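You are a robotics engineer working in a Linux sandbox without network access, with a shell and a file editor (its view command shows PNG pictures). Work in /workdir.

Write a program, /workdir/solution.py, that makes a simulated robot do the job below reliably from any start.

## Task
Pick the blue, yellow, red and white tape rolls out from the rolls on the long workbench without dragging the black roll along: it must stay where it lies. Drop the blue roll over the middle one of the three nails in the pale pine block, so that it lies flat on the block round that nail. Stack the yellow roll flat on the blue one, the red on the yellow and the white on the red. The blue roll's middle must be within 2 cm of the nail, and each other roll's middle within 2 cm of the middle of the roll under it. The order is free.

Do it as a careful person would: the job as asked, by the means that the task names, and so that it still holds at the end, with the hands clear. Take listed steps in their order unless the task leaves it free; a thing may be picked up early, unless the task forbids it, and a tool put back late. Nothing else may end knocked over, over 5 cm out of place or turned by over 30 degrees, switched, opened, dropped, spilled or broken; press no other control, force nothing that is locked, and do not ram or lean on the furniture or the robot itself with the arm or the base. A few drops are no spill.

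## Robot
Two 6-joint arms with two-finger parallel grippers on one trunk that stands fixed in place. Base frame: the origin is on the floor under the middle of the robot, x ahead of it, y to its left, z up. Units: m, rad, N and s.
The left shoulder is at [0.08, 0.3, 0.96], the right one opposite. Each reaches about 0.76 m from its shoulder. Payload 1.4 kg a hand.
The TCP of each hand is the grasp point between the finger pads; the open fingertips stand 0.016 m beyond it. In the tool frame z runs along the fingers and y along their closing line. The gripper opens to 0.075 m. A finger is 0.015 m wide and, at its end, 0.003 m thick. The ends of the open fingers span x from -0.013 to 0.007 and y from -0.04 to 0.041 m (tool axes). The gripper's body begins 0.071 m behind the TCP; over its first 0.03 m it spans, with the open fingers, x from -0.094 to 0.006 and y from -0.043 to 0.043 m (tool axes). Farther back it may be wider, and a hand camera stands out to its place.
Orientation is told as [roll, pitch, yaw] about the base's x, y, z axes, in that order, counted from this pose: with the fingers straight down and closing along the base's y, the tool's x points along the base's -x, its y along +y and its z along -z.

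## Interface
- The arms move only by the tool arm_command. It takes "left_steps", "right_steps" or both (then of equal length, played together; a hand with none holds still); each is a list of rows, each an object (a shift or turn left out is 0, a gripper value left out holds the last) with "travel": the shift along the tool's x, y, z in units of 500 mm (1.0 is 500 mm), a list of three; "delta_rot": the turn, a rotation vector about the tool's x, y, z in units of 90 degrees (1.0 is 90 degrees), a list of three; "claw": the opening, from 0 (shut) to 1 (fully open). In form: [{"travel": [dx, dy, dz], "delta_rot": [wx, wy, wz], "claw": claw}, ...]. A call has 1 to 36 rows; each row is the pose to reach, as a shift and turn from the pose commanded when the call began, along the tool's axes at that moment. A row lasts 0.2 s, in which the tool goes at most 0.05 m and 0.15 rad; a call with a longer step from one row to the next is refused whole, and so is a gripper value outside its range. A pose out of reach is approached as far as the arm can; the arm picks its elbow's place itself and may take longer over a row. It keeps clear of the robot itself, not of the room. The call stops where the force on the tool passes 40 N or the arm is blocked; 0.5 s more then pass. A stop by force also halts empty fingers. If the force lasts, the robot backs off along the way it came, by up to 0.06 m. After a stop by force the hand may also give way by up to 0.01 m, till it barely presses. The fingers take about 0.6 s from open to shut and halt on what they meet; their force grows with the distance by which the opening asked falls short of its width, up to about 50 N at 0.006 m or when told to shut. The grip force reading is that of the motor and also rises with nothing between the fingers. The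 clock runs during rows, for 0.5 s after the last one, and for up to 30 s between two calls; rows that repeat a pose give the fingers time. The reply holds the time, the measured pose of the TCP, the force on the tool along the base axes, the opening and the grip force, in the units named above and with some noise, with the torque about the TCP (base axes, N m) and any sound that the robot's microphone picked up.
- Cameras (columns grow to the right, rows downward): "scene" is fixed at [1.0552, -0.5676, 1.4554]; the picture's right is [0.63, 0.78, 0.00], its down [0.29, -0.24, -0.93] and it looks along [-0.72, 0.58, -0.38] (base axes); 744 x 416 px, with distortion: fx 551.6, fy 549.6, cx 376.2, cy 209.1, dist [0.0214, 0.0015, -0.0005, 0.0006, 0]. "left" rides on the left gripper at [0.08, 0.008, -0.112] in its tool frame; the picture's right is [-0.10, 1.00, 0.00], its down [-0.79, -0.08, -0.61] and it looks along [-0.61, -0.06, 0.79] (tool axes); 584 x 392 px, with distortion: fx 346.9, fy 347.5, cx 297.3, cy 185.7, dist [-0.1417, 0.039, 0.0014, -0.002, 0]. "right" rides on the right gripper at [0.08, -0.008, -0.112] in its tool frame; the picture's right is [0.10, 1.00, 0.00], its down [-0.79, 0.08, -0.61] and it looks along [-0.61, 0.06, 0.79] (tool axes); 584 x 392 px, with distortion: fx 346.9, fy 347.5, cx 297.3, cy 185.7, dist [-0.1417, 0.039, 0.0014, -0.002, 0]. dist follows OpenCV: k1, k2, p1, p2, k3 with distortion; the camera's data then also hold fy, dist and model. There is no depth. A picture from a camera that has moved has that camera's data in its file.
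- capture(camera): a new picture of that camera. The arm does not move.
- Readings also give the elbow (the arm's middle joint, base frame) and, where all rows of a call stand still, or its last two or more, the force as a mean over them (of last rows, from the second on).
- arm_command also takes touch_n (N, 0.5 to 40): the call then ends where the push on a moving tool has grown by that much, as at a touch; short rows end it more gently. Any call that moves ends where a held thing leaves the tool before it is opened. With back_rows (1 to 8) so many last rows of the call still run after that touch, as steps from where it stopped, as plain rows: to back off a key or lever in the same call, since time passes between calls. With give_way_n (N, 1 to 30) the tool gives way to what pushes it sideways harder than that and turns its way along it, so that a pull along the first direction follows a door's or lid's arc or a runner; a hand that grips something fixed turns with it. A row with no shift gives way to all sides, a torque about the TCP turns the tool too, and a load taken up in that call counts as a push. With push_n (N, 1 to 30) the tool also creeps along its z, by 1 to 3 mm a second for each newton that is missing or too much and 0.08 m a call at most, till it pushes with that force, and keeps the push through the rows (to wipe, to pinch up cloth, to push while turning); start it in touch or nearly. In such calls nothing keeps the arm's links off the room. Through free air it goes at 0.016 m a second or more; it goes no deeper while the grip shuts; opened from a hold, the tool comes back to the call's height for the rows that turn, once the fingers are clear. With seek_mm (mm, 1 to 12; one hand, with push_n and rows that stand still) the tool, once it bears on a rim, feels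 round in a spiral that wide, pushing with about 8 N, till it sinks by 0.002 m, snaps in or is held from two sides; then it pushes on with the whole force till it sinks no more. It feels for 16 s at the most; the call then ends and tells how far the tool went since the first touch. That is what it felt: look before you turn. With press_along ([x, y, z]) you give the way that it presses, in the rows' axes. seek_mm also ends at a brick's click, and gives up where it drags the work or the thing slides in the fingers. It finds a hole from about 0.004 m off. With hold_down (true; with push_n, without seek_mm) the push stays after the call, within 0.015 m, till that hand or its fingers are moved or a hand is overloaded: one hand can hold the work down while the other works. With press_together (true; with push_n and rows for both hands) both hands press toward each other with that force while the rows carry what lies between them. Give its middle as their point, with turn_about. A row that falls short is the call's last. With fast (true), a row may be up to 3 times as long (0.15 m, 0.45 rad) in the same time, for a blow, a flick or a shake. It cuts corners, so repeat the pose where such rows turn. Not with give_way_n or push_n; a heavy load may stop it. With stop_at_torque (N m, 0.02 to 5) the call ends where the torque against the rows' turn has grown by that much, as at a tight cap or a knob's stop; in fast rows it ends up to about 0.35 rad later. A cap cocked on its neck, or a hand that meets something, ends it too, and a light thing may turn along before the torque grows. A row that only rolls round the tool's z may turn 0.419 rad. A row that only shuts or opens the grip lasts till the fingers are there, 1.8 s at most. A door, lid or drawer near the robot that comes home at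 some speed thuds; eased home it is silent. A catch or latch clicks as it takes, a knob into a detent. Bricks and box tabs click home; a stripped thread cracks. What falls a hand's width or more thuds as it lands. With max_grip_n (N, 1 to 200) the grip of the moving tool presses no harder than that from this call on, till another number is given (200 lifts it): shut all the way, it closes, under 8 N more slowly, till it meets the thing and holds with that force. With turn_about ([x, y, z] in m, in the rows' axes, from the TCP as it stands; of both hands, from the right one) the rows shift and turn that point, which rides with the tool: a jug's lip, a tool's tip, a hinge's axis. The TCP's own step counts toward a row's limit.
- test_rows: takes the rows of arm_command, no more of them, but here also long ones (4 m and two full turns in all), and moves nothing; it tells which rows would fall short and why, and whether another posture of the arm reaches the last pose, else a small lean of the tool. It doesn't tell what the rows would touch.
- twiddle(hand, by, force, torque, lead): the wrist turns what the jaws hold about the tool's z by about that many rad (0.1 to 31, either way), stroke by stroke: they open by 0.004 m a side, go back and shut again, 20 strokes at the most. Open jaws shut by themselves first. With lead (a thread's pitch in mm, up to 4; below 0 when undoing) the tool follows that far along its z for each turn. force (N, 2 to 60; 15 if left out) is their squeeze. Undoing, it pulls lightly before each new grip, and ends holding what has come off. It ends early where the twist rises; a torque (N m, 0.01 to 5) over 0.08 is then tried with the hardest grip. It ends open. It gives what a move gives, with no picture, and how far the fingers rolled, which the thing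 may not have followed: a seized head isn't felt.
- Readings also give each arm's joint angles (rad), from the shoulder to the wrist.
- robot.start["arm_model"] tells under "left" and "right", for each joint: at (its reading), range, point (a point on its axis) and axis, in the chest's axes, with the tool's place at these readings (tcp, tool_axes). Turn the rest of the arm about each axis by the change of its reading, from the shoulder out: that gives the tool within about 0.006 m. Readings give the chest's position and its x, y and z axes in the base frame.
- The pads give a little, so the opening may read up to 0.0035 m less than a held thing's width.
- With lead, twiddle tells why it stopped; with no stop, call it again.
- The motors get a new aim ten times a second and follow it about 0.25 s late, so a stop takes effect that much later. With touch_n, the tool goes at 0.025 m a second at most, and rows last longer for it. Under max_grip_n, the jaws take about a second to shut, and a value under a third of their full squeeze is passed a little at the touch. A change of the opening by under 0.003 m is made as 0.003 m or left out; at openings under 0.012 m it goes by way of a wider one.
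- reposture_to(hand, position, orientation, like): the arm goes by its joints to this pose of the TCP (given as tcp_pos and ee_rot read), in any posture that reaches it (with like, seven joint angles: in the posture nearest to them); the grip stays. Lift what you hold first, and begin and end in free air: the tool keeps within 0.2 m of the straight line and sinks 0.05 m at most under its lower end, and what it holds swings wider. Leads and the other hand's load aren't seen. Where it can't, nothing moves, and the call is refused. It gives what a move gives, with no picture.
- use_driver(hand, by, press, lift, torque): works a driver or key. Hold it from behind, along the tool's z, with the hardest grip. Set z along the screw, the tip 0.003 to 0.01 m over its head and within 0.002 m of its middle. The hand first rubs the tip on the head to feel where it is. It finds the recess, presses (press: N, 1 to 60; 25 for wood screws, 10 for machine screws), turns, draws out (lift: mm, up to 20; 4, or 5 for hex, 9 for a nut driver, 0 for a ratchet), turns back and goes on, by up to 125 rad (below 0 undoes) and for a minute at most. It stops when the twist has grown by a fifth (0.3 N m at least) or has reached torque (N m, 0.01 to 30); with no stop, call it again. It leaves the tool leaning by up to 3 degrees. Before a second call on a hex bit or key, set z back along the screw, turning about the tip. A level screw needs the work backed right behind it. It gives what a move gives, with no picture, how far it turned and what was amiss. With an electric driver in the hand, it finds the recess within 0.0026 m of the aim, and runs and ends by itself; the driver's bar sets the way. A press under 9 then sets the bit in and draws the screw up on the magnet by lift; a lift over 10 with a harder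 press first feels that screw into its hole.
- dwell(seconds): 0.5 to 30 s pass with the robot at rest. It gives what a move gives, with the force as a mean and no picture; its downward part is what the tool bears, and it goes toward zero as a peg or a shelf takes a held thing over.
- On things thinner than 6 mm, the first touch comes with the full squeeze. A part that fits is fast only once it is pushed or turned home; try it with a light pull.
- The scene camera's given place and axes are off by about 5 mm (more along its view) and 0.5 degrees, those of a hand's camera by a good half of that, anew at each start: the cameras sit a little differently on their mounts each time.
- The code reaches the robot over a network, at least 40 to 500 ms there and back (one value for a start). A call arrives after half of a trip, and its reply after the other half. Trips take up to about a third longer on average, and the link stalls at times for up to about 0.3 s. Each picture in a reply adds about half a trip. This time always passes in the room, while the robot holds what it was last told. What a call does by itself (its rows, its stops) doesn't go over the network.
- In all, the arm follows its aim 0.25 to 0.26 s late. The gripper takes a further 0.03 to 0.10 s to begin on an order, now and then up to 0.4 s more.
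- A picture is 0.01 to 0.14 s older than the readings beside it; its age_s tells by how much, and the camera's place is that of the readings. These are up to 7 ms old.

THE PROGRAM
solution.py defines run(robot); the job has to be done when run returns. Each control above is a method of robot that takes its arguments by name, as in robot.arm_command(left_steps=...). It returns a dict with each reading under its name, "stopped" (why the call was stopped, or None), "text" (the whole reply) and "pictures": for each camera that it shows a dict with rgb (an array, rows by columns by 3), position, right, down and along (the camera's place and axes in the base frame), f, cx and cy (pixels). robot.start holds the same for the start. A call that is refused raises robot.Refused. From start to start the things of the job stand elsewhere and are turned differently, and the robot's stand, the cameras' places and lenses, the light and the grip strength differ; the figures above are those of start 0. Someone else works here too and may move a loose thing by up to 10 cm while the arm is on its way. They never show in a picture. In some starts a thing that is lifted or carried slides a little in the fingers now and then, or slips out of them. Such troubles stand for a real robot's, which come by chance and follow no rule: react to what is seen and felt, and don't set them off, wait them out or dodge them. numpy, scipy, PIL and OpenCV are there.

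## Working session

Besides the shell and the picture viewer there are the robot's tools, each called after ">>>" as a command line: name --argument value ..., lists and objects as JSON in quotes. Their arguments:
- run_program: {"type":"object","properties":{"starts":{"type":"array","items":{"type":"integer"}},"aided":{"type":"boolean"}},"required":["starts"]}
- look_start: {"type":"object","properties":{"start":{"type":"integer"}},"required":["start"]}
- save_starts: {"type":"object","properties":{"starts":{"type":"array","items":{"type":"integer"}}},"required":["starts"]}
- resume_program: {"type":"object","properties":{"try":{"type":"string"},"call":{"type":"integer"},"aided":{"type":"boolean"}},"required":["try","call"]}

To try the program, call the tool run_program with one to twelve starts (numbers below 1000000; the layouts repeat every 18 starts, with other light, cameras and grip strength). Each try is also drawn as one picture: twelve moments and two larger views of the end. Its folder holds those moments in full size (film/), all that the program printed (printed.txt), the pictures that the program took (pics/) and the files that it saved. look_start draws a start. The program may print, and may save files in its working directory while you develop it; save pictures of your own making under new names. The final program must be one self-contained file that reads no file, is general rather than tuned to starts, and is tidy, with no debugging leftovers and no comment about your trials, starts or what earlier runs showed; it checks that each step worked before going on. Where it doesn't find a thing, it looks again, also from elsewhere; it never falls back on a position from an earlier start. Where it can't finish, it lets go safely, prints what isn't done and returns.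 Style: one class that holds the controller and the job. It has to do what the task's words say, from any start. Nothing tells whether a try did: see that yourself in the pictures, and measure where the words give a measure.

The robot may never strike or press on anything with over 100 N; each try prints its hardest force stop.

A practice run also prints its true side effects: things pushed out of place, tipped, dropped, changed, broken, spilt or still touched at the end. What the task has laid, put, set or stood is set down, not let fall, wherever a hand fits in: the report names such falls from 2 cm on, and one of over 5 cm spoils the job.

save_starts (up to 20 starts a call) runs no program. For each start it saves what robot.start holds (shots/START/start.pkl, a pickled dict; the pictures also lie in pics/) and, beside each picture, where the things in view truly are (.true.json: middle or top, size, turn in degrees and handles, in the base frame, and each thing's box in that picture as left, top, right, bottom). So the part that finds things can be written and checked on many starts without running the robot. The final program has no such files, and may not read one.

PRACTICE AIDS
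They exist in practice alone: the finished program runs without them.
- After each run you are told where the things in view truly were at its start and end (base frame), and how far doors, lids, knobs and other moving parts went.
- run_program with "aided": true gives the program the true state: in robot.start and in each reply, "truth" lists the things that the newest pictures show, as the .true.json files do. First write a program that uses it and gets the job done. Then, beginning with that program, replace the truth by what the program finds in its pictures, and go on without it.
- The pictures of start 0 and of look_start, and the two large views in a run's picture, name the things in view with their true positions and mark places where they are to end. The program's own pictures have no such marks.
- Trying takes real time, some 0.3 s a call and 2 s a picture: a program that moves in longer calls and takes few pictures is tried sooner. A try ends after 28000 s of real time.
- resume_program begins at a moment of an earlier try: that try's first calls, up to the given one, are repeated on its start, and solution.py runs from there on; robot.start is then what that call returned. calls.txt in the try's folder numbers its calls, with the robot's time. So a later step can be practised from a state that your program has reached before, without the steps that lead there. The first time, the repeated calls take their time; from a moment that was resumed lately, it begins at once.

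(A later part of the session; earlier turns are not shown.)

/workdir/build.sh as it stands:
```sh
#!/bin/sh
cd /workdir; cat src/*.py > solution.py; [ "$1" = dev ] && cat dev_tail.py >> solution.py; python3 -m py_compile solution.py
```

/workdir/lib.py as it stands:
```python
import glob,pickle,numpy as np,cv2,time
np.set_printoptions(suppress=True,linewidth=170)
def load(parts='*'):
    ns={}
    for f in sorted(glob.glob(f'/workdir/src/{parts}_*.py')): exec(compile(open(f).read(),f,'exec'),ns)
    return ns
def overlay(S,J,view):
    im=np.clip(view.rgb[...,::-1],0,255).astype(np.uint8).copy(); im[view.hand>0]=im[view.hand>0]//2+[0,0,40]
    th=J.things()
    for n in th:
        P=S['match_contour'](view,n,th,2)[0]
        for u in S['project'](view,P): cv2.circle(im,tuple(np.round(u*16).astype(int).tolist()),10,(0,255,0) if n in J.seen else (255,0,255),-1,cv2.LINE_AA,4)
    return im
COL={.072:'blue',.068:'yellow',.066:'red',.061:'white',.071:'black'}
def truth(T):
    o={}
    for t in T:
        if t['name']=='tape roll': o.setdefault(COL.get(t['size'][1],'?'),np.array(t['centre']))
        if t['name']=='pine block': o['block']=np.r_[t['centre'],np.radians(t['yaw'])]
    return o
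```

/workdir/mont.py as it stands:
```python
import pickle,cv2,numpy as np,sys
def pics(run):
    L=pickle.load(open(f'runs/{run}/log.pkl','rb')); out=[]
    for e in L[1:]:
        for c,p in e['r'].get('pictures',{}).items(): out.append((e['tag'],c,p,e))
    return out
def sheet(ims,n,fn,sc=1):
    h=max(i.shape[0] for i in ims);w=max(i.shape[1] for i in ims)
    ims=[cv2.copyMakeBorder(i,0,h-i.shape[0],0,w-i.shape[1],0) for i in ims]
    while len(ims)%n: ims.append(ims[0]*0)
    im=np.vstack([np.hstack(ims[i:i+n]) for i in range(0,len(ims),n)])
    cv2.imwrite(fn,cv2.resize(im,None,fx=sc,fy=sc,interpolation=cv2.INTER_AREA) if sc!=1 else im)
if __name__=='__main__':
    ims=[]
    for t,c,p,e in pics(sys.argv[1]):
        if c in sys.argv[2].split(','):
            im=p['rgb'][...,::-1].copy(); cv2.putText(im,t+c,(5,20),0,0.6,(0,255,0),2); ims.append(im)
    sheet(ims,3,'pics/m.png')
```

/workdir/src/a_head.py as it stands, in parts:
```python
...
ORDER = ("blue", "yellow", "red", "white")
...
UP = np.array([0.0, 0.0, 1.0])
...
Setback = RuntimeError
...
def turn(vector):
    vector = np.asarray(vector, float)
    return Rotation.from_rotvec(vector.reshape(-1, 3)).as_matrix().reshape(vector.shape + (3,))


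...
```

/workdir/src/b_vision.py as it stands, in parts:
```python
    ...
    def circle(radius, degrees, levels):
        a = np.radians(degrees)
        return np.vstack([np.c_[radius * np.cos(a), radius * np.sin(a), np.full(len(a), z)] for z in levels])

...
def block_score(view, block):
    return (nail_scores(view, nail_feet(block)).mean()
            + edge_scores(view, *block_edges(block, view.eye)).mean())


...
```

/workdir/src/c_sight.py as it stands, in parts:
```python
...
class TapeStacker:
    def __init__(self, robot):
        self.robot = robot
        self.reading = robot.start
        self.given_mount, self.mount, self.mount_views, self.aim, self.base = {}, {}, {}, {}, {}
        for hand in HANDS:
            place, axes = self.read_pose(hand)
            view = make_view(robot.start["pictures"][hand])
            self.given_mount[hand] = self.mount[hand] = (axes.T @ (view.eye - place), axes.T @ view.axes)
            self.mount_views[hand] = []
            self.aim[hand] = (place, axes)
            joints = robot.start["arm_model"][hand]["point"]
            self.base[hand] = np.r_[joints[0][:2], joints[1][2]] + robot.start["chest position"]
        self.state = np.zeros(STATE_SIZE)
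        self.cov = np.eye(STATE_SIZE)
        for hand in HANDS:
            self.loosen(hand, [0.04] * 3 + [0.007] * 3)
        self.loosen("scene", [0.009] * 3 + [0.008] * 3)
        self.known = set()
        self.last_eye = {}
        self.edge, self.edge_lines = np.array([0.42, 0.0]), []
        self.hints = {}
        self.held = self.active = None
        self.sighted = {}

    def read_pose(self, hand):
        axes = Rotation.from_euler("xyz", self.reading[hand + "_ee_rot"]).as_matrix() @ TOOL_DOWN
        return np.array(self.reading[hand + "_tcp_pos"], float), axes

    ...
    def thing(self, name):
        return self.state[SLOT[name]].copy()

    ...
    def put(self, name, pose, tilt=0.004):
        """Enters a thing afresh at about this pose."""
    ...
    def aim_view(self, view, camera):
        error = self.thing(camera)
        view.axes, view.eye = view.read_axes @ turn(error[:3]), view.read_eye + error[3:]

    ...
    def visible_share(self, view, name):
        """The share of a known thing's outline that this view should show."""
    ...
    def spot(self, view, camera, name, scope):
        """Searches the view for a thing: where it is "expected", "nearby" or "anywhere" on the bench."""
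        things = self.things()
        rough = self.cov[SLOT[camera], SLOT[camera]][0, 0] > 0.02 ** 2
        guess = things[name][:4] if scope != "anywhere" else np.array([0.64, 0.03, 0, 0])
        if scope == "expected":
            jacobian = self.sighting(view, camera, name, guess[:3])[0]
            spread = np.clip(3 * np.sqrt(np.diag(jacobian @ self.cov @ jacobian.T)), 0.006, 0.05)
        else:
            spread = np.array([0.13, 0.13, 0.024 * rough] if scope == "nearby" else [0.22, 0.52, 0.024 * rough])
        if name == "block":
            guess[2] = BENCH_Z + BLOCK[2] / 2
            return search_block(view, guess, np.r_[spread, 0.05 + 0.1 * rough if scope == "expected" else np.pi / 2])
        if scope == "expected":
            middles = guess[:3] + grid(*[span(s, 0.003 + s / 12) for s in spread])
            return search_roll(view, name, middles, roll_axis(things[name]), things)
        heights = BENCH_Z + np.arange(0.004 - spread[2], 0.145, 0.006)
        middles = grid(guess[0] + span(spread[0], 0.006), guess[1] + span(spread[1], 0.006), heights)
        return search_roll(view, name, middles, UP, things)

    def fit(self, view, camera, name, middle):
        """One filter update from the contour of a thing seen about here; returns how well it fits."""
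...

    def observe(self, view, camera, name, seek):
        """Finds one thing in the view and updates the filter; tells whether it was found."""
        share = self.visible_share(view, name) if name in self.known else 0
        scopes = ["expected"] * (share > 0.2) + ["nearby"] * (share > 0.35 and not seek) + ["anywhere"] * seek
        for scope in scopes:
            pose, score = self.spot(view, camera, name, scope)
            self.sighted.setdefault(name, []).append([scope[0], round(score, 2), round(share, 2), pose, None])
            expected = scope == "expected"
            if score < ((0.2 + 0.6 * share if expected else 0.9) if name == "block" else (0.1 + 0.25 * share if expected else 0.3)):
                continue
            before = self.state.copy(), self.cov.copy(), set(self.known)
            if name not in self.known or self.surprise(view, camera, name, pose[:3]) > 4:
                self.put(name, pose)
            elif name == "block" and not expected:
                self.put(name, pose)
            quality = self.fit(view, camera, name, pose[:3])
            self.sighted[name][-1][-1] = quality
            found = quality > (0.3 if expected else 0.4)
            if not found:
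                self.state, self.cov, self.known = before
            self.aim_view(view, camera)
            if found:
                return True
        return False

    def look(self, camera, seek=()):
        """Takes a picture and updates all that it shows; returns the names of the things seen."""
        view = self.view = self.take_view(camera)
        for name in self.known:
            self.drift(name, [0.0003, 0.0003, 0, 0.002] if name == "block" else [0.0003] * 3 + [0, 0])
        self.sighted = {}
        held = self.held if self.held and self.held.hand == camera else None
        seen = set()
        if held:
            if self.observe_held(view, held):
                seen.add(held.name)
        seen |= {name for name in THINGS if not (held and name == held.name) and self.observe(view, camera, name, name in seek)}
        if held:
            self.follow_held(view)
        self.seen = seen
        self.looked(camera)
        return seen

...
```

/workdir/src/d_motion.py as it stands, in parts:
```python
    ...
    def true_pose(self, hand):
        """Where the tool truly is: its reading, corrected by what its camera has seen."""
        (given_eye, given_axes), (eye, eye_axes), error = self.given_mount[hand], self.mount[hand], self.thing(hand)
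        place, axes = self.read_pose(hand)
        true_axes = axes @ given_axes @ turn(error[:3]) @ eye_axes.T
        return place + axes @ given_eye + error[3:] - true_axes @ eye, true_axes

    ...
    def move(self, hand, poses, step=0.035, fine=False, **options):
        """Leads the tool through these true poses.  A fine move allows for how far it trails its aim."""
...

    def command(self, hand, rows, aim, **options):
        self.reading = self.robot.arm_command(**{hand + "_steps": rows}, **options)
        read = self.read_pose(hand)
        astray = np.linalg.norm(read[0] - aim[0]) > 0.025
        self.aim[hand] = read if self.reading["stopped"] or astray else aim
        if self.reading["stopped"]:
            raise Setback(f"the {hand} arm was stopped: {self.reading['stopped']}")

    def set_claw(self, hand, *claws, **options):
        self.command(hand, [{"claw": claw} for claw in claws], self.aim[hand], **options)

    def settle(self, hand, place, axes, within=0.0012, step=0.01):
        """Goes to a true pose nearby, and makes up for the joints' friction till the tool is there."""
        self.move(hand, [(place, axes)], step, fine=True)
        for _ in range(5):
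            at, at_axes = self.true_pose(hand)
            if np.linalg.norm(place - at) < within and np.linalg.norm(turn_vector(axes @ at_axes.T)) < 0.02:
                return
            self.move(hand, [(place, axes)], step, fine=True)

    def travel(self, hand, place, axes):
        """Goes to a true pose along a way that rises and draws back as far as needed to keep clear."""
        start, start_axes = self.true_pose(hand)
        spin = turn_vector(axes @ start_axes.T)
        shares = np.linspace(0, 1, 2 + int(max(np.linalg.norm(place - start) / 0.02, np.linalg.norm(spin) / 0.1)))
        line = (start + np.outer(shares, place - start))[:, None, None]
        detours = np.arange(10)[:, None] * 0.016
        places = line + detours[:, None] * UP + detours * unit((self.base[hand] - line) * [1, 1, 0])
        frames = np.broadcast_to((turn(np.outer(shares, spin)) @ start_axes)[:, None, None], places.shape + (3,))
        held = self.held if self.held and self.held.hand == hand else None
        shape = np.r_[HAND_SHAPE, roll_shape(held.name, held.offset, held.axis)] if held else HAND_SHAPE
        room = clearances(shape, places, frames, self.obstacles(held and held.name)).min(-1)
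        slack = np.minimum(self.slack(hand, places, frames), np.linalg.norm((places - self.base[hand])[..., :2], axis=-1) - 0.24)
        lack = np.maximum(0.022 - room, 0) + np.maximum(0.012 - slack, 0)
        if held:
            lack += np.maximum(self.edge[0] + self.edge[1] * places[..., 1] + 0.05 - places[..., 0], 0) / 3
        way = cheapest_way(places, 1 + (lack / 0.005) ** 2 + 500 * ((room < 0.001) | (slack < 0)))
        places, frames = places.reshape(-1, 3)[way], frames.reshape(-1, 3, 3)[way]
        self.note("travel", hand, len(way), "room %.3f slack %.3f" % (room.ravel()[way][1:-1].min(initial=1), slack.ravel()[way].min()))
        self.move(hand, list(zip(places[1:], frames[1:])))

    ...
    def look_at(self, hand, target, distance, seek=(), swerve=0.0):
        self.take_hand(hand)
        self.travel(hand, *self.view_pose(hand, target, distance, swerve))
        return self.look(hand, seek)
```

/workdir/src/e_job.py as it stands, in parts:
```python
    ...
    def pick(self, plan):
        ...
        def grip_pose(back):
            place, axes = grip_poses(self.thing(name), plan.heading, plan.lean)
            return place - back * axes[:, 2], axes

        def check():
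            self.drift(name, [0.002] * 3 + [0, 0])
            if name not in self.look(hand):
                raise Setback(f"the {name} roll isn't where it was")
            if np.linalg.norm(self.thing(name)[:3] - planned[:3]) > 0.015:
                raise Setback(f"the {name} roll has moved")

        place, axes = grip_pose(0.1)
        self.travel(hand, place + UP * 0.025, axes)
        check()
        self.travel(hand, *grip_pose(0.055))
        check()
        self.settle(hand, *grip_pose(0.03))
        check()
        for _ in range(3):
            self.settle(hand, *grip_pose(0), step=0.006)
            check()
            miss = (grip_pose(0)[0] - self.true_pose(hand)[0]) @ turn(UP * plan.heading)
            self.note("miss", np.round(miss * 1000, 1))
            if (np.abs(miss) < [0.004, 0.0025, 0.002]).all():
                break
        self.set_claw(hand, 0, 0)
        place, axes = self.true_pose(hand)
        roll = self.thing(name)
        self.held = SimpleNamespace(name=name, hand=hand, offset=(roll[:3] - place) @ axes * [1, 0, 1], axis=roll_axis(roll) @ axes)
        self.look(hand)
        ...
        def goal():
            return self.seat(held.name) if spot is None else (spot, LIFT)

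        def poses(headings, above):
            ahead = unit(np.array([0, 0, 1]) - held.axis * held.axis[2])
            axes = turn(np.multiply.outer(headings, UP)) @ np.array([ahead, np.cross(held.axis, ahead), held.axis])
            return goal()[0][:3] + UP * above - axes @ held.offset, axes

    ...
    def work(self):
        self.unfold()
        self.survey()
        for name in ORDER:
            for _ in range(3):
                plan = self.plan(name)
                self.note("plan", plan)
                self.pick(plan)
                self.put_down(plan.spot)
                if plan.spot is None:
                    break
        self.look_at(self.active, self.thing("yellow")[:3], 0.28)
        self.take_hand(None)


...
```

```bash
cd /workdir; cut -c1-230 runs/006_start3/notes.txt
cat > show.py <<'E'
from lib import *
from mont import sheet
import sys,os
S=load('[ab]')
def getlog(run):
    d=sorted(glob.glob(f'/workdir/runs/{run}*'))[-1];return pickle.load(open(d+'/log.pkl','rb'))
def draw(e,i,marks=True):
    c,p=list(e['r']['pictures'].items())[0];v=S['make_view'](p);im=np.ascontiguousarray(p['rgb'][...,::-1])
    if 'dbg' in e and marks:
        d=e['dbg'];v.eye,v.axes=d['eye'],d['axes'];v.hand=np.unpackbits(d['hand'])[:v.hand.size].reshape(v.hand.shape)
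        v.colours={n:v.pale for n in S['RADIUS']}
        for n in d['things']:
            try: P=S['match_contour'](v,n,d['things'],2)[0]
            except Exception: continue
            for u in S['project'](v,P): cv2.circle(im,tuple(np.round(u*16).astype(int).tolist()),16,(0,255,0) if n in d['seen'] else (255,0,255),-1,cv2.LINE_AA,4)
    cv2.putText(im,f'{i}{c[0]}',(5,385),0,0.8,(0,255,255),2);return im[:392,-584:]
if __name__=='__main__':
    L=getlog(sys.argv[1]);idx=[i for i,e in enumerate(L) if e['f']=='capture']
    if len(sys.argv)>2:
        a=sys.argv[2];idx=[i for i in idx if int(a.split('-')[0])<=i<=int(a.split('-')[1])] if '-' in a else [int(x) for x in a.split(',')]
    n=3 if len(idx)<=9 else 4
    sheet([draw(L[i],i) for i in idx[:16]],min(n,len(idx)),'pics/m.png',float(sys.argv[3]) if len(sys.argv)>3 else (.8 if n==3 else .65))
E
python3 show.py 006 7-50
```

```text
[1]   cmd l 7 t2 lag [-3.3 -1.3 -1.3] F [0. 0. 0.] op 0.075 0.0 tcp [0.3768 0.2987 1.1088] 
[2]   cmd r 7 t4 lag [-1.   0.4 -0.3] F [ 2. -0.  2.] op 0.075 0.0 tcp [ 0.3791 -0.2996  1.1098] 
[3] look s blo:a188/0/65 blu:a58/0/46 yel:a43/0/69 red:a60/0/76
[3]    err blo[5 6 0] blu[-30  72 -34] yel[-22  55 -27] red[ 1 17 -4] cam [ 0.1 -0.1  0.1] [-1.  2. -1.]
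[3] travel left 7 room 0.166 slack 0.039
[4]   cmd l 6 t7 lag [-1.   1.5 -0.7] F [-3.  2. -6.] op 0.075 0.1 tcp [0.379  0.1862 1.119 ] 
[5] look l blo:e185/97/64 blu:a100/0/93 yel:a52/0/89 red!:a29/0/0 whi:a67/0/94 bla!:a36/0/26
[5]    err blo[3 0 0] blu[0 2 0] yel[-2  1  3] whi[1 1 0] cam [1.  0.2 0.2] [ 1.  4. -2.]
[5] edge [ 0.462 -0.02 ] 1.15
[5] travel left 6 room 0.107 slack 0.041
[6]   cmd l 5 t10 lag [-4.4 -0.8  0.4] F [-3. -0. -1.] op 0.075 0.0 tcp [0.4505 0.2314 1.0725] 
[7] look l blo:e132/65/67 blu:e100/84/94 yel:e60/45/92 red:a50/0/45 whi:e66/56/94 bla:a40/0/83
[7]    err blo[3 1 0] blu[-1  2  1] yel[0 2 1] red[199 165   7] whi[0 2 0] bla[-1  2  0] cam [1.  0.1 0.1] [ 0.  2. -2.]
[7] edge [ 0.464 -0.04 ] 0.45
[7] travel left 7 room 0.110 slack 0.043
[8]   cmd l 6 t13 lag [3.  0.1 0.2] F [5. 0. 5.] op 0.075 0.1 tcp [0.3831 0.3001 1.1103] 
[8] travel right 17 room 0.119 slack 0.021
[9]   cmd r 16 t17 lag [ 0.2 -2.8  2.4] F [-6. -6. -8.] op 0.075 0.0 tcp [0.3785 0.0014 1.118 ] 
[10] look r blo:e154/77/60 blu:e97/100/91 yel:e72/50/83 red!:e-13/100/0,n1/100/0 whi:e29/68/70 bla!:e11/36/0,n9/36/0
[10]    err blo[4 1 0] blu[0 3 0] yel[0 2 0] red[199 167   6] whi[1 2 0] bla[0 2 0] cam [-0.6 -2.1  0.5] [-2.  0.  4.]
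[10] edge [0.458 0.   ] 1.31
[10] travel right 11 room 0.053 slack 0.022
[11]   cmd r 10 t21 lag [ 0.7 -4.6  3.1] F [ -9. -10.  -6.] op 0.075 0.0 tcp [0.4754 0.1414 1.0322] 
[12] look r blo!:e27/26/0 blu:e92/100/87 yel:e73/52/85 red:e12/92/0,n40/92/44 whi!:e20/69/0,n38/69/30 bla:e22/39/90
[12]    err blo[4 1 0] blu[1 2 0] yel[1 1 0] red[106  70  17] whi[1 1 0] bla[1 1 0] cam [-0.4 -2.1  0.5] [-4.  2.  1.]
[12] edge [ 0.47 -0.03] 0.93
[12] plan namespace(name='blue', hand='left', lean=np.float64(0.8290313946973066), heading=np.float64(-0.11970557101571752), spot=None, ease=np.float64(0.9970968605302694), worth=np.float64(0.9970968605302694))
[12] travel right 25 room 0.030 slack 0.021
[13]   cmd r 24 t27 lag [ 0.2  1.4 -4.1] F [-3.  1. -6.] op 0.075 0.0 tcp [ 0.3803 -0.2986  1.106 ] 
[13] travel left 7 room 0.102 slack 0.044
[14]   cmd l 6 t29 lag [-1.7  0.4  4.7] F [-5.  1. -1.] op 0.075 0.0 tcp [0.481  0.2496 1.0854] 
[15] look l blo:e110/50/66 blu:e98/83/94 red!:e22/100/0,n31/100/36
[15]    err blo[ 4 -1  0] blu[2 1 1] yel[2 0 1] red[108  68  18] whi[2 1 0] bla[2 1 0] cam [ 1.1 -0.   0.4] [ 3.  3. -3.]
[15] travel left 5 room 0.045 slack 0.107
[16]   cmd l 4 t31 lag [-1.6  1.4  5.4] F [ 1. -0.  2.] op 0.075 0.1 tcp [0.5148 0.2457 1.0313] 
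[17] look l blo:e66/46/54 blu:e100/100/95 yel:e72/49/91 red!:e18/88/0,n35/88/35 whi:e52/36/95 bla:e33/50/80
[17]    err blo[ 4 -1  0] blu[1 1 1] yel[2 0 1] red[107  68  18] whi[2 1 0] bla[2 1 0] cam [1.1 0.  0.4] [ 3.  3. -3.]
[18]   cmd l 4 t33 lag [-2.8  1.1  1.9] F [ 0.  0. -1.] op 0.075 0.1 tcp [0.5334 0.242  1.0051] 
[19]   cmd l 1 t34 lag [-2.9  0.8 -0.8] F [-2.  0. -2.] op 0.075 0.0 tcp [0.5344 0.242  1.006 ] 
[20]   cmd l 1 t35 lag [-1.3  0.8  0.4] F [-4.  0. -3.] op 0.075 0.0 tcp [0.5362 0.2423 1.0098] 
[21]   cmd l 1 t36 lag [-0.6  0.   1.3] F [-7.  2. -3.] op 0.075 0.1 tcp [0.5353 0.2416 1.0095] 
[22]   cmd l 1 t36 lag [ 0.2 -0.4  2.4] F [-2.  1.  1.] op 0.075 0.1 tcp [0.5353 0.2419 1.0098] 
[23]   cmd l 1 t37 lag [ 0.8 -0.2  1.6] F [ 2. -0.  2.] op 0.075 0.0 tcp [0.5352 0.2425 1.0078] 
[24] look l blo:e43/40/0,n120/40/45 blu:e100/100/94 yel:e73/50/90 red:e52/61/42 whi:e70/49/91 bla:e56/61/74
[24]    err blo[159 -96   0] blu[1 2 1] yel[2 1 1] red[73 82 26] whi[2 1 0] bla[2 1 0] cam [ 1.  -0.   0.3] [ 3.  2. -3.]
[25]   cmd l 5 t39 lag [-3.8  0.3 -1. ] F [-4.  0. -1.] op 0.075 0.1 tcp [0.5516 0.2409 0.9858] 
[26]   cmd l 1 t40 lag [-3.3 -0.5 -1.2] F [-8.  2. -3.] op 0.075 0.0 tcp [0.5568 0.2396 0.9882] 
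[27] look l blo!:e109/70/25,n120/70/35 blu:e74/95/80 yel:e69/52/90 red:e50/59/33 whi:e71/59/83 bla:e51/70/65
[27]    err blo[159 -95   0] blu[1 2 1] yel[2 1 1] red[77 83 24] whi[2 1 1] bla[1 2 1] cam [ 0.9 -0.   0.4] [ 2.  2. -3.]
[27] miss [-0.6  1.7 -0.1]
[28]   cmd l 2 t42 lag [-1.7 -0.3 -0.2] F [-1.  0.  1.] op 0.07 58.6 tcp [0.5582 0.2392 0.9897] 
[29] look l blu:e91/83/83 blo!:e134/71/24,n132/71/38 yel:e62/53/89 red:e50/52/46 whi:e68/56/84 bla:e53/67/63
[29]    err blo[159 -95   0] blu[1 2 1] yel[2 1 1] red[77 83 24] whi[2 1 1] bla[1 2 1] cam [0.9 0.  0.5] [ 3.  2. -3.]
[29]    held [ 5.2  0.4 10.8] tilt [ 0.2 -0.6] true [  0.561   0.238   0.978 180.      0.   ]
[30]   cmd l 4 t44 lag [-0.9  0.4 -5.2] F [-7.  0. -4.] op 0.07 59.4 tcp [0.559  0.2398 1.0048] 
[31] look l blu:e90/83/83 blo:e129/69/26,n143/69/44 yel:e71/88/82 red:e49/61/41 whi:e42/31/86 bla!:e20/48/0,n16/48/0
[31]    err blo[180 -20   0] blu[1 3 1] yel[2 1 1] red[79 83 24] whi[2 2 1] bla[1 2 2] cam [0.9 0.1 0.3] [ 2.  2. -3.]
[31]    held [ 5.3  0.3 10.6] tilt [-0.  -0.4] true [   0.562    0.237    0.993 -180.       0.   ]
[31] put ease -4.41
[31] travel left 20 room 0.014 slack -0.113
[32]   cmd l 19 t49 lag [-109.1   67.3   -8.9] F [-6.  3. -4.] op 0.07 59.0 tcp [0.6193 0.0809 1.0435] 
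[33] look l blu:e88/83/77 blo!:e9/46/0,n73/46/0
[33]    err blo[180 -20   0] blu[ 3 -2  8] yel[2 1 1] red[79 83 24] whi[2 2 1] bla[1 2 2] cam [0.9 0.1 0.3] [ 2.  2. -3.]
[33]    held [ 5.   0.3 11.2] tilt [-0.2  0.3] true [  0.62    0.082   1.024 167.      2.   ]
[34]   cmd l 13 t50 lag [-107.2   66.1   -1.1] F [-4.  2. -0.] op 0.07 59.5 tcp [0.6205 0.0799 1.0464] 
[35]   cmd l 13 t51 lag [-107.1   65.7   -1.4] F [-2.  1.  0.] op 0.07 59.2 tcp [0.6206 0.0795 1.0461] 
[36]   cmd l 13 t52 lag [-107.1   65.6   -1.4] F [-0.  2.  0.] op 0.07 58.9 tcp [0.6206 0.0794 1.0461] 
[37]   cmd l 13 t52 lag [-107.1   65.4   -1.4] F [-0.  0. -0.] op 0.07 58.6 tcp [0.6206 0.0792 1.0461] 
[38]   cmd l 13 t53 lag [-107.2   64.9   -2.1] F [0. 0. 1.] op 0.07 58.9 tcp [0.6205 0.0787 1.0454] 
[39]   cmd l 13 t54 lag [-107.5   64.8   -4.8] F [0. 0. 0.] op 0.07 58.9 tcp [0.6202 0.0786 1.0427] 
[40] look l blu:e89/83/77 blo!:e9/46/0,n92/46/32
[40]    err blo[180 -20   0] blu[ 2 -2  4] yel[2 1 1] red[79 83 24] whi[2 2 1] bla[1 2 2] cam [0.9 0.1 0.3] [ 2.  2. -3.]
[40]    held [ 5.   0.3 11.2] tilt [-0.3  0.3] true [  0.622   0.079   1.028 166.      1.   ]
[41]   cmd l 22 t55 lag [-107.5   64.6   24.8] F [-1.  1.  1.] op 0.07 59.1 tcp [0.6203 0.0784 1.0415] 
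[42]   cmd l 22 t56 lag [-105.1   62.4   22.8] F [0. 1. 0.] op 0.07 59.3 tcp [0.6227 0.0762 1.0394] 
[43]   cmd l 21 t57 lag [-105.    62.3   22.7] F [0. 0. 0.] op 0.07 59.0 tcp [0.6228 0.0761 1.0393] 
[44]   cmd l 21 t58 lag [-104.7   61.9   22.7] F [-1.  1.  2.] op 0.07 59.1 tcp [0.6231 0.0757 1.0393] 
[45]   cmd l 21 t58 lag [-103.5   61.4   23.8] F [-1.  1. -0.] op 0.07 58.8 tcp [0.6243 0.0752 1.0404] 
[46]   cmd l 21 t59 lag [-102.7   60.5   24.3] F [-1.  0.  0.] op 0.07 59.2 tcp [0.6251 0.0743 1.0409] 
[47] look l blu:e89/83/78 blo!:e17/46/0,n78/46/0
[47]    err blo[180 -20   0] blu[ 3 -2  4] yel[2 1 1] red[79 83 24] whi[2 2 1] bla[1 2 2] cam [0.9 0.1 0.3] [ 2.  2. -3.]
[47]    held [ 4.9  0.4 11.4] tilt [-0.6 -0.6] true [  0.627   0.075   1.026 166.      0.   ]
[48]   cmd l 36 t60 lag [-89.1  52.3  25.8] F [-0.  0. -0.] op 0.07 58.7 tcp [0.6259 0.0736 1.0392] 
[48]   cmd l 5 t60 lag [-101.6   59.7   29.6] F [-0.  0. -0.] op 0.07 58.7 tcp [0.6259 0.0736 1.0392] 
Traceback (most recent call last):
  File "solution.py", line 1094, in run
    try: j.work()
         ~~~~~~^^
  File "solution.py", line 1053, in work
    self.put_down(plan.spot)
    ~~~~~~~~~~~~~^^^^^^^^^^^
  File "solution.py", line 1014, in put_down
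    self.move(hand, [poses(heading, -0.001)], 0.003, fine=True)
    ~~~~~~~~~^^^^^^^^^^^^^^^^^^^^^^^^^^^^^^^^^^^^^^^^^^^^^^^^^^
  File "solution.py", line 822, in move
    self.command(hand, rows, part[-1], **options)
    ~~~~~~~~~~~~^^^^^^^^^^^^^^^^^^^^^^^^^^^^^^^^^
  File "solution.py", line 1081, in command
    try: super().command(hand, rows, aim, **o)
         ~~~~~~~~~~~~~~~^^^^^^^^^^^^^^^^^^^^^^
  File "solution.py", line 825, in command
    self.reading = self.robot.arm_command(**{hand + "_steps": rows}, **options)
                   ~~~~~~~~~~~~~~~~~~~~~~^^^^^^^^^^^^^^^^^^^^^^^^^^^^^^^^^^^^^^
  File "solution.py", line 1076, in call
    r = getattr(s.r, f)(**k); s.log.append(dict(f=f, k=k, r=dict(r))); s.tr(r); return r
Refused: row 1 steps farther than a row can; nothing moved
```

View /workdir/pics/m.png

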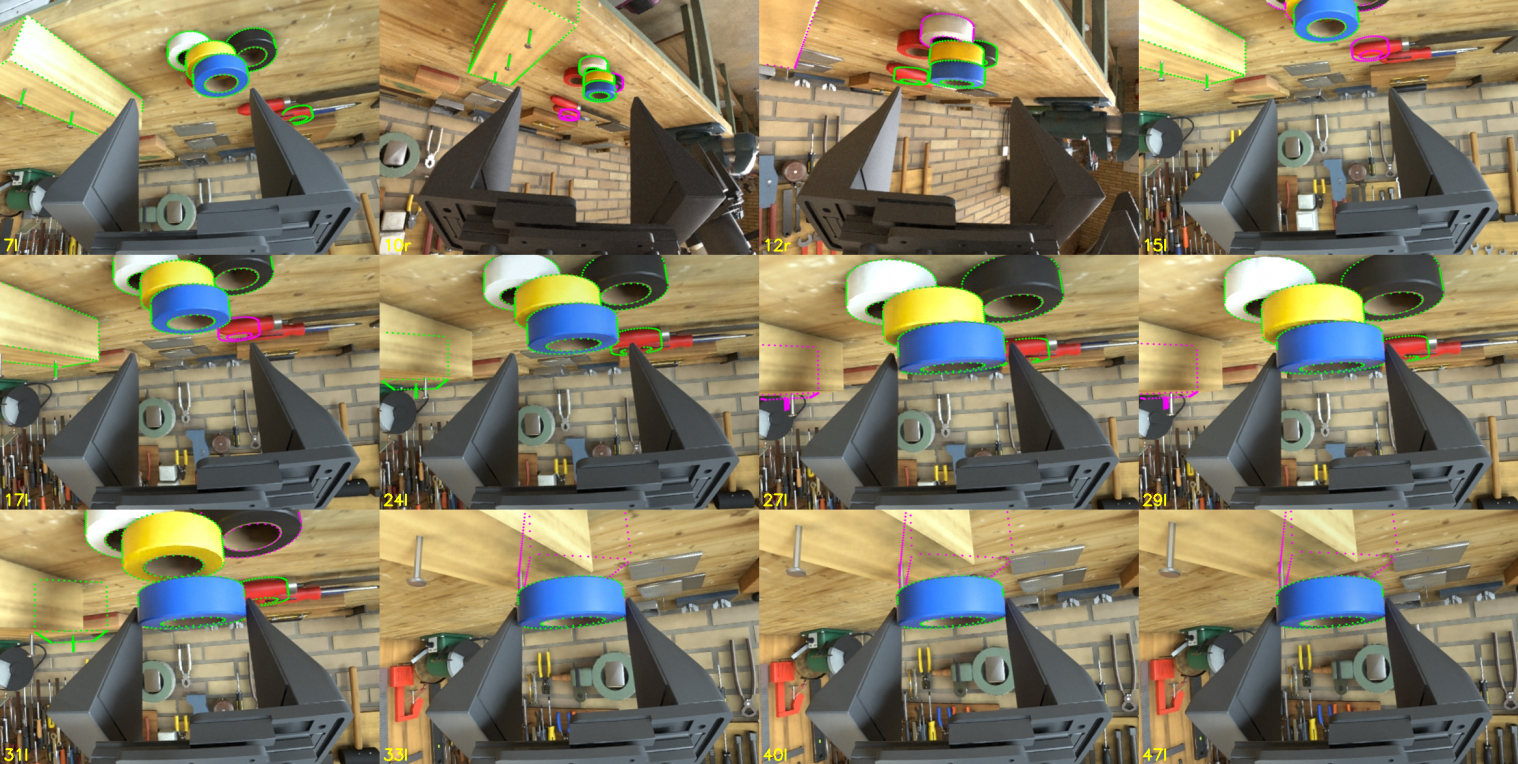

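```bash
cd /workdir; python3 - <<'E'
p='/workdir/src/c_sight.py';s=open(p).read()
a=s.index('    def observe(');b=s.index('    def look(')
s=s[:a]+'''    def observe(self, view, camera, name, seek):
        """Finds one thing in the view and updates the filter; tells whether it was found."""
        share = self.visible_share(view, name) if name in self.known else 0
        for scope in ["expected", "unmoved"] * (share > 0.25) + ["anywhere"] * seek:
            pose, score = (self.thing(name), 1) if scope == "unmoved" else self.spot(view, camera, name, scope)
            self.sighted.setdefault(name, []).append([scope[0], round(score, 2), round(share, 2), pose, None])
            if score < ((1 if name == "block" else 0.3) if scope == "anywhere" else 0.1 + 0.3 * share):
                continue
            before = self.state.copy(), self.cov.copy(), set(self.known)
            if scope == "anywhere":
                self.put(name, pose)
            quality = self.fit(view, camera, name, pose[:3])
            self.sighted[name][-1][-1] = quality
            found = quality > (0.36 if name == "block" else 0.55)
            if name == "block":
                found &= block_score(view, self.thing(name)) > (1 if scope == "anywhere" else 0.7 * share)
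            if scope == "anywhere":
                found &= self.visible_share(view, name) > (0.6 if name == "block" else 0.35)
            if not found:
                self.state, self.cov, self.known = before
            self.aim_view(view, camera)
            if found:
                return True
        return False

'''+s[b:]
s=s.replace('''        else:
            spread = np.array([0.13, 0.13, 0.024 * rough] if scope == "nearby" else [0.22, 0.52, 0.024 * rough])
''','''        else:
            spread = np.array([0.22, 0.52, 0.024 * rough])
''').replace('where it is "expected", "nearby" or "anywhere"','where it is "expected" or "anywhere"')
open(p,'w').write(s)

p='/workdir/src/d_motion.py';s=open(p).read()
a=s.index('    def command(');b=s.index('    def set_claw(')
s=s[:a]+'''    def command(self, hand, rows, aim, **options):
        self.reading = self.robot.arm_command(**{hand + "_steps": rows}, **options)
        read = self.read_pose(hand)
        short = "out of reach" in self.reading["text"] or np.linalg.norm(read[0] - aim[0]) > 0.025
        trouble = self.reading["stopped"] or ("it fell short of its aim" if short else None)
        self.aim[hand] = read if trouble else aim
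        if trouble:
            raise Setback(f"the {hand} arm was stopped: {trouble}")

'''+s[b:]
a=s.index('    def settle(');b=s.index('    def travel(')
s=s[:a]+'''    def miss(self, hand, place, axes):
        """The way from the tool to a place: ahead, sideways and up."""
        return (place - self.true_pose(hand)[0]) @ turn(UP * np.arctan2(axes[1, 2], axes[0, 2]))

    def settle(self, hand, place, axes, within, step=0.01):
        """Goes to a true pose nearby, and makes up for the joints' friction till the tool is there."""
        for _ in range(5):
            self.move(hand, [(place, axes)], step, fine=True)
            if (np.abs(self.miss(hand, place, axes)) < within).all():
                return

'''+s[b:]
open(p,'w').write(s)

p='/workdir/src/e_job.py';s=open(p).read()
s=s.replace('self.settle(hand, *grip_pose(0.03))','self.settle(hand, *grip_pose(0.03), [0.004, 0.001, 0.003])')
s=s.replace('self.settle(hand, *grip_pose(0), step=0.006)','self.settle(hand, *grip_pose(0), [0.003, 0.0015, 0.0015], 0.006)')
s=s.replace('miss = (grip_pose(0)[0] - self.true_pose(hand)[0]) @ turn(UP * plan.heading)','miss = self.miss(hand, *grip_pose(0))')
s=s.replace('''        self.look(hand)
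        self.settle(hand, *poses(heading, goal()[1]), 0.002)
        self.look(hand)
        self.settle(hand, *poses(heading, 0.006), step=0.006)
''','''        self.look(hand)
        self.settle(hand, *poses(heading, goal()[1]), [0.003, 0.003, 0.004])
        self.look(hand)
        self.settle(hand, *poses(heading, 0.006), [0.0025, 0.0025, 0.003], 0.006)
''')
s=s.replace('''        for name in ORDER:
            for _ in range(3):
                plan = self.plan(name)
''','''        for name in ORDER:
            for _ in range(3):
                if name not in self.known:
                    self.look_at(self.active, self.thing("white")[:3], 0.28, [name])
                plan = self.plan(name)
''')
open(p,'w').write(s)
E
./build.sh dev
```

```text
(no output)
```

>>> run_program --starts '[3,0]' --aided true

```text
start 3: the program ran to its end; ended at 112 s after 103 calls; force stops 0; side effects: none; picture: runs/007_start3/film.png
truly, at the start (base frame, m): tape roll middle [0.56, 0.238, 0.977], turned -180.0 degrees; pine block middle [0.552, 0.032, 0.96], turned 9.0 degrees; tape roll middle [0.555, 0.23, 0.958], turned 180.0 degrees; tape roll middle [0.604, 0.215, 0.939], turned -180.0 degrees; tape roll middle [0.549, 0.205, 0.939], turned -180.0 degrees; tape roll middle [0.57, 0.28, 0.939], turned -180.0 degrees; first started nail middle [0.483, 0.022, 0.995], slid to 0.0 (shut 0.0, open 0.023); second started nail middle [0.552, 0.032, 0.995], slid to 0.0 (shut 0.0, open 0.023); hex key middle [0.683, -0.286, 0.706], turned -92.0 degrees; third started nail middle [0.621, 0.042, 0.995], slid to 0.0 (shut 0.0, open 0.023); hex key middle [0.683, -0.165, 0.706], turned -89.0 degrees; hex key drawer middle [0.699, -0.26, 0.72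], slid to 0.0 (shut 0.0, open 0.296); flat file middle [0.737, 0.4, 0.943], turned -89.0 degrees
truly, at the end (base frame, m): tape roll middle [0.551, 0.029, 0.999], turned 159.0 degrees; pine block middle [0.552, 0.032, 0.96], turned 9.0 degrees; tape roll middle [0.55, 0.029, 1.018], turned 160.0 degrees; tape roll middle [0.549, 0.029, 1.037], turned -179.0 degrees; tape roll middle [0.524, 0.198, 0.939], turned -152.0 degrees; first started nail middle [0.483, 0.022, 0.995], slid to 0.0 (shut 0.0, open 0.023); tape roll middle [0.57, 0.28, 0.939], turned -180.0 degrees; third started nail middle [0.621, 0.042, 0.995], slid to 0.0 (shut 0.0, open 0.023); flat file middle [0.737, 0.4, 0.943], turned -89.0 degrees; flat screwdriver middle [0.792, 0.405, 0.943], turned -91.0 degrees; marked plate middle [0.835, 0.14, 0.932], turned -95.0 degrees; centre punch middle [0.823, 0.44, 0.936], turned -88.0 degrees
truly, parts that move: first started nail slides from 0 (shut) to 23 (open) mm: 0 at the start, 0 to 0 on the way, 0 at the end; second started nail slides from 0 (shut) to 23 (open) mm: 0 at the start, 0 to 0 on the way, 0 at the end; third started nail slides from 0 (shut) to 23 (open) mm: 0 at the start, 0 to 0 on the way, 0 at the end; hex key drawer slides from 0 (shut) to 296 (open) mm: 0 at the start, 0 to 0 on the way, 0 at the end; first slotted screw turns from 0 (shut) to 720 (open) degrees: 0 at the start, 0 to 0 on the way, 0 at the end; second slotted screw turns from 0 (shut) to 720 (open) degrees: 0 at the start, 0 to 0 on the way, 0 at the end
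Traceback (most recent call last):
  File "solution.py", line 1099, in run
    try: j.work()
         ~~~~~~^^
  File "solution.py", line 1057, in work
    self.pick(plan)
    ~~~~~~~~~^^^^^^
  File "solution.py", line 976, in pick
    check()
    ~~~~~^^
  File "solution.py", line 970, in check
    raise Setback(f"the {name} roll isn't where it was")
RuntimeError: the white roll isn't where it was
calls 104 cpu 18

start 0: the program ran to its end; ended at 134 s after 109 calls; force stops 0; side effects: none; picture: runs/007_start0/film.png
truly, at the start (base frame, m): tape roll middle [0.56, 0.088, 0.977], turned -180.0 degrees; pine block middle [0.565, -0.11, 0.96], turned -45.0 degrees; tape roll middle [0.555, 0.08, 0.958], turned 180.0 degrees; tape roll middle [0.604, 0.065, 0.939], turned -180.0 degrees; tape roll middle [0.549, 0.055, 0.939], turned -180.0 degrees; tape roll middle [0.57, 0.13, 0.939], turned -180.0 degrees; first started nail middle [0.516, -0.06, 0.995], slid to 0.0 (shut 0.0, open 0.023); second started nail middle [0.565, -0.11, 0.995], slid to 0.0 (shut 0.0, open 0.023); third started nail middle [0.614, -0.16, 0.995], slid to 0.0 (shut 0.0, open 0.023); bench vice spindle handle middle [0.332, 0.695, 0.966], turned to -0.0 degrees (shut 0.0, open 4320.0); hex key middle [0.683, -0.315, 0.706], turned -89.0 degrees; hex key middle [0.683, -0.436, 0.706], turned -92.0 degrees; hex key drawer middle [0.699, -0.41, 0.72], slid to 0.0 (shut 0.0, open 0.296)
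truly, at the end (base frame, m): tape roll middle [0.568, -0.108, 0.999], turned 170.0 degrees; pine block middle [0.565, -0.11, 0.96], turned -45.0 degrees; tape roll middle [0.564, -0.11, 1.018], turned 169.0 degrees; tape roll middle [0.515, 0.211, 0.939], turned -165.0 degrees; tape roll middle [0.54, 0.052, 0.939], turned -175.0 degrees; tape roll middle [0.57, 0.13, 0.939], turned 180.0 degrees; flat file middle [0.737, 0.25, 0.943], turned -89.0 degrees; first started nail middle [0.516, -0.06, 0.995], slid to 0.0 (shut 0.0, open 0.023); flat screwdriver middle [0.792, 0.255, 0.943], turned -91.0 degrees; centre punch middle [0.823, 0.29, 0.936], turned -88.0 degrees; third started nail middle [0.614, -0.16, 0.995], slid to 0.0 (shut 0.0, open 0.023); marked plate middle [0.835, -0.01, 0.932], turned -95.0 degrees; steel plate middle [0.81, 0.47, 0.934], turned -92.0 degrees; bench vice moving jaw middle [0.47, 0.695, 1.025], slid to -0.0 (shut 0.0, open 0.072); hinge board middle [0.93, 0.23, 0.947], turned -90.0 degrees; bench vice spindle handle middle [0.332, 0.695, 0.966], turned to -0.0 degrees (shut 0.0, open 4320.0)
truly, parts that move: first started nail slides from 0 (shut) to 23 (open) mm: 0 at the start, 0 to 0 on the way, 0 at the end; second started nail slides from 0 (shut) to 23 (open) mm: 0 at the start, 0 to 0 on the way, 0 at the end; third started nail slides from 0 (shut) to 23 (open) mm: 0 at the start, 0 to 0 on the way, 0 at the end; bench vice spindle handle turns from 0 (shut) to 4320 (open) degrees: -0 at the start, -0 to -0 on the way, -0 at the end; hex key drawer slides from 0 (shut) to 296 (open) mm: 0 at the start, 0 to 0 on the way, 0 at the end; bench vice moving jaw slides from 0 (shut) to 72 (open) mm: -0 at the start, -0 to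 -0 on the way, -0 at the end; bench vice swivel body turns from -45 (shut) to 45 (open) degrees: 0 at the start, 0 to 0 on the way, 0 at the end; second slotted screw turns from 0 (shut) to 720 (open) degrees: 0 at the start, 0 to 0 on the way, 0 at the end
Traceback (most recent call last):
  File "solution.py", line 1099, in run
    try: j.work()
         ~~~~~~^^
  File "solution.py", line 1057, in work
    self.pick(plan)
    ~~~~~~~~~^^^^^^
  File "solution.py", line 983, in pick
    check()
    ~~~~~^^
  File "solution.py", line 970, in check
    raise Setback(f"the {name} roll isn't where it was")
RuntimeError: the red roll isn't where it was
calls 110 cpu 16
```

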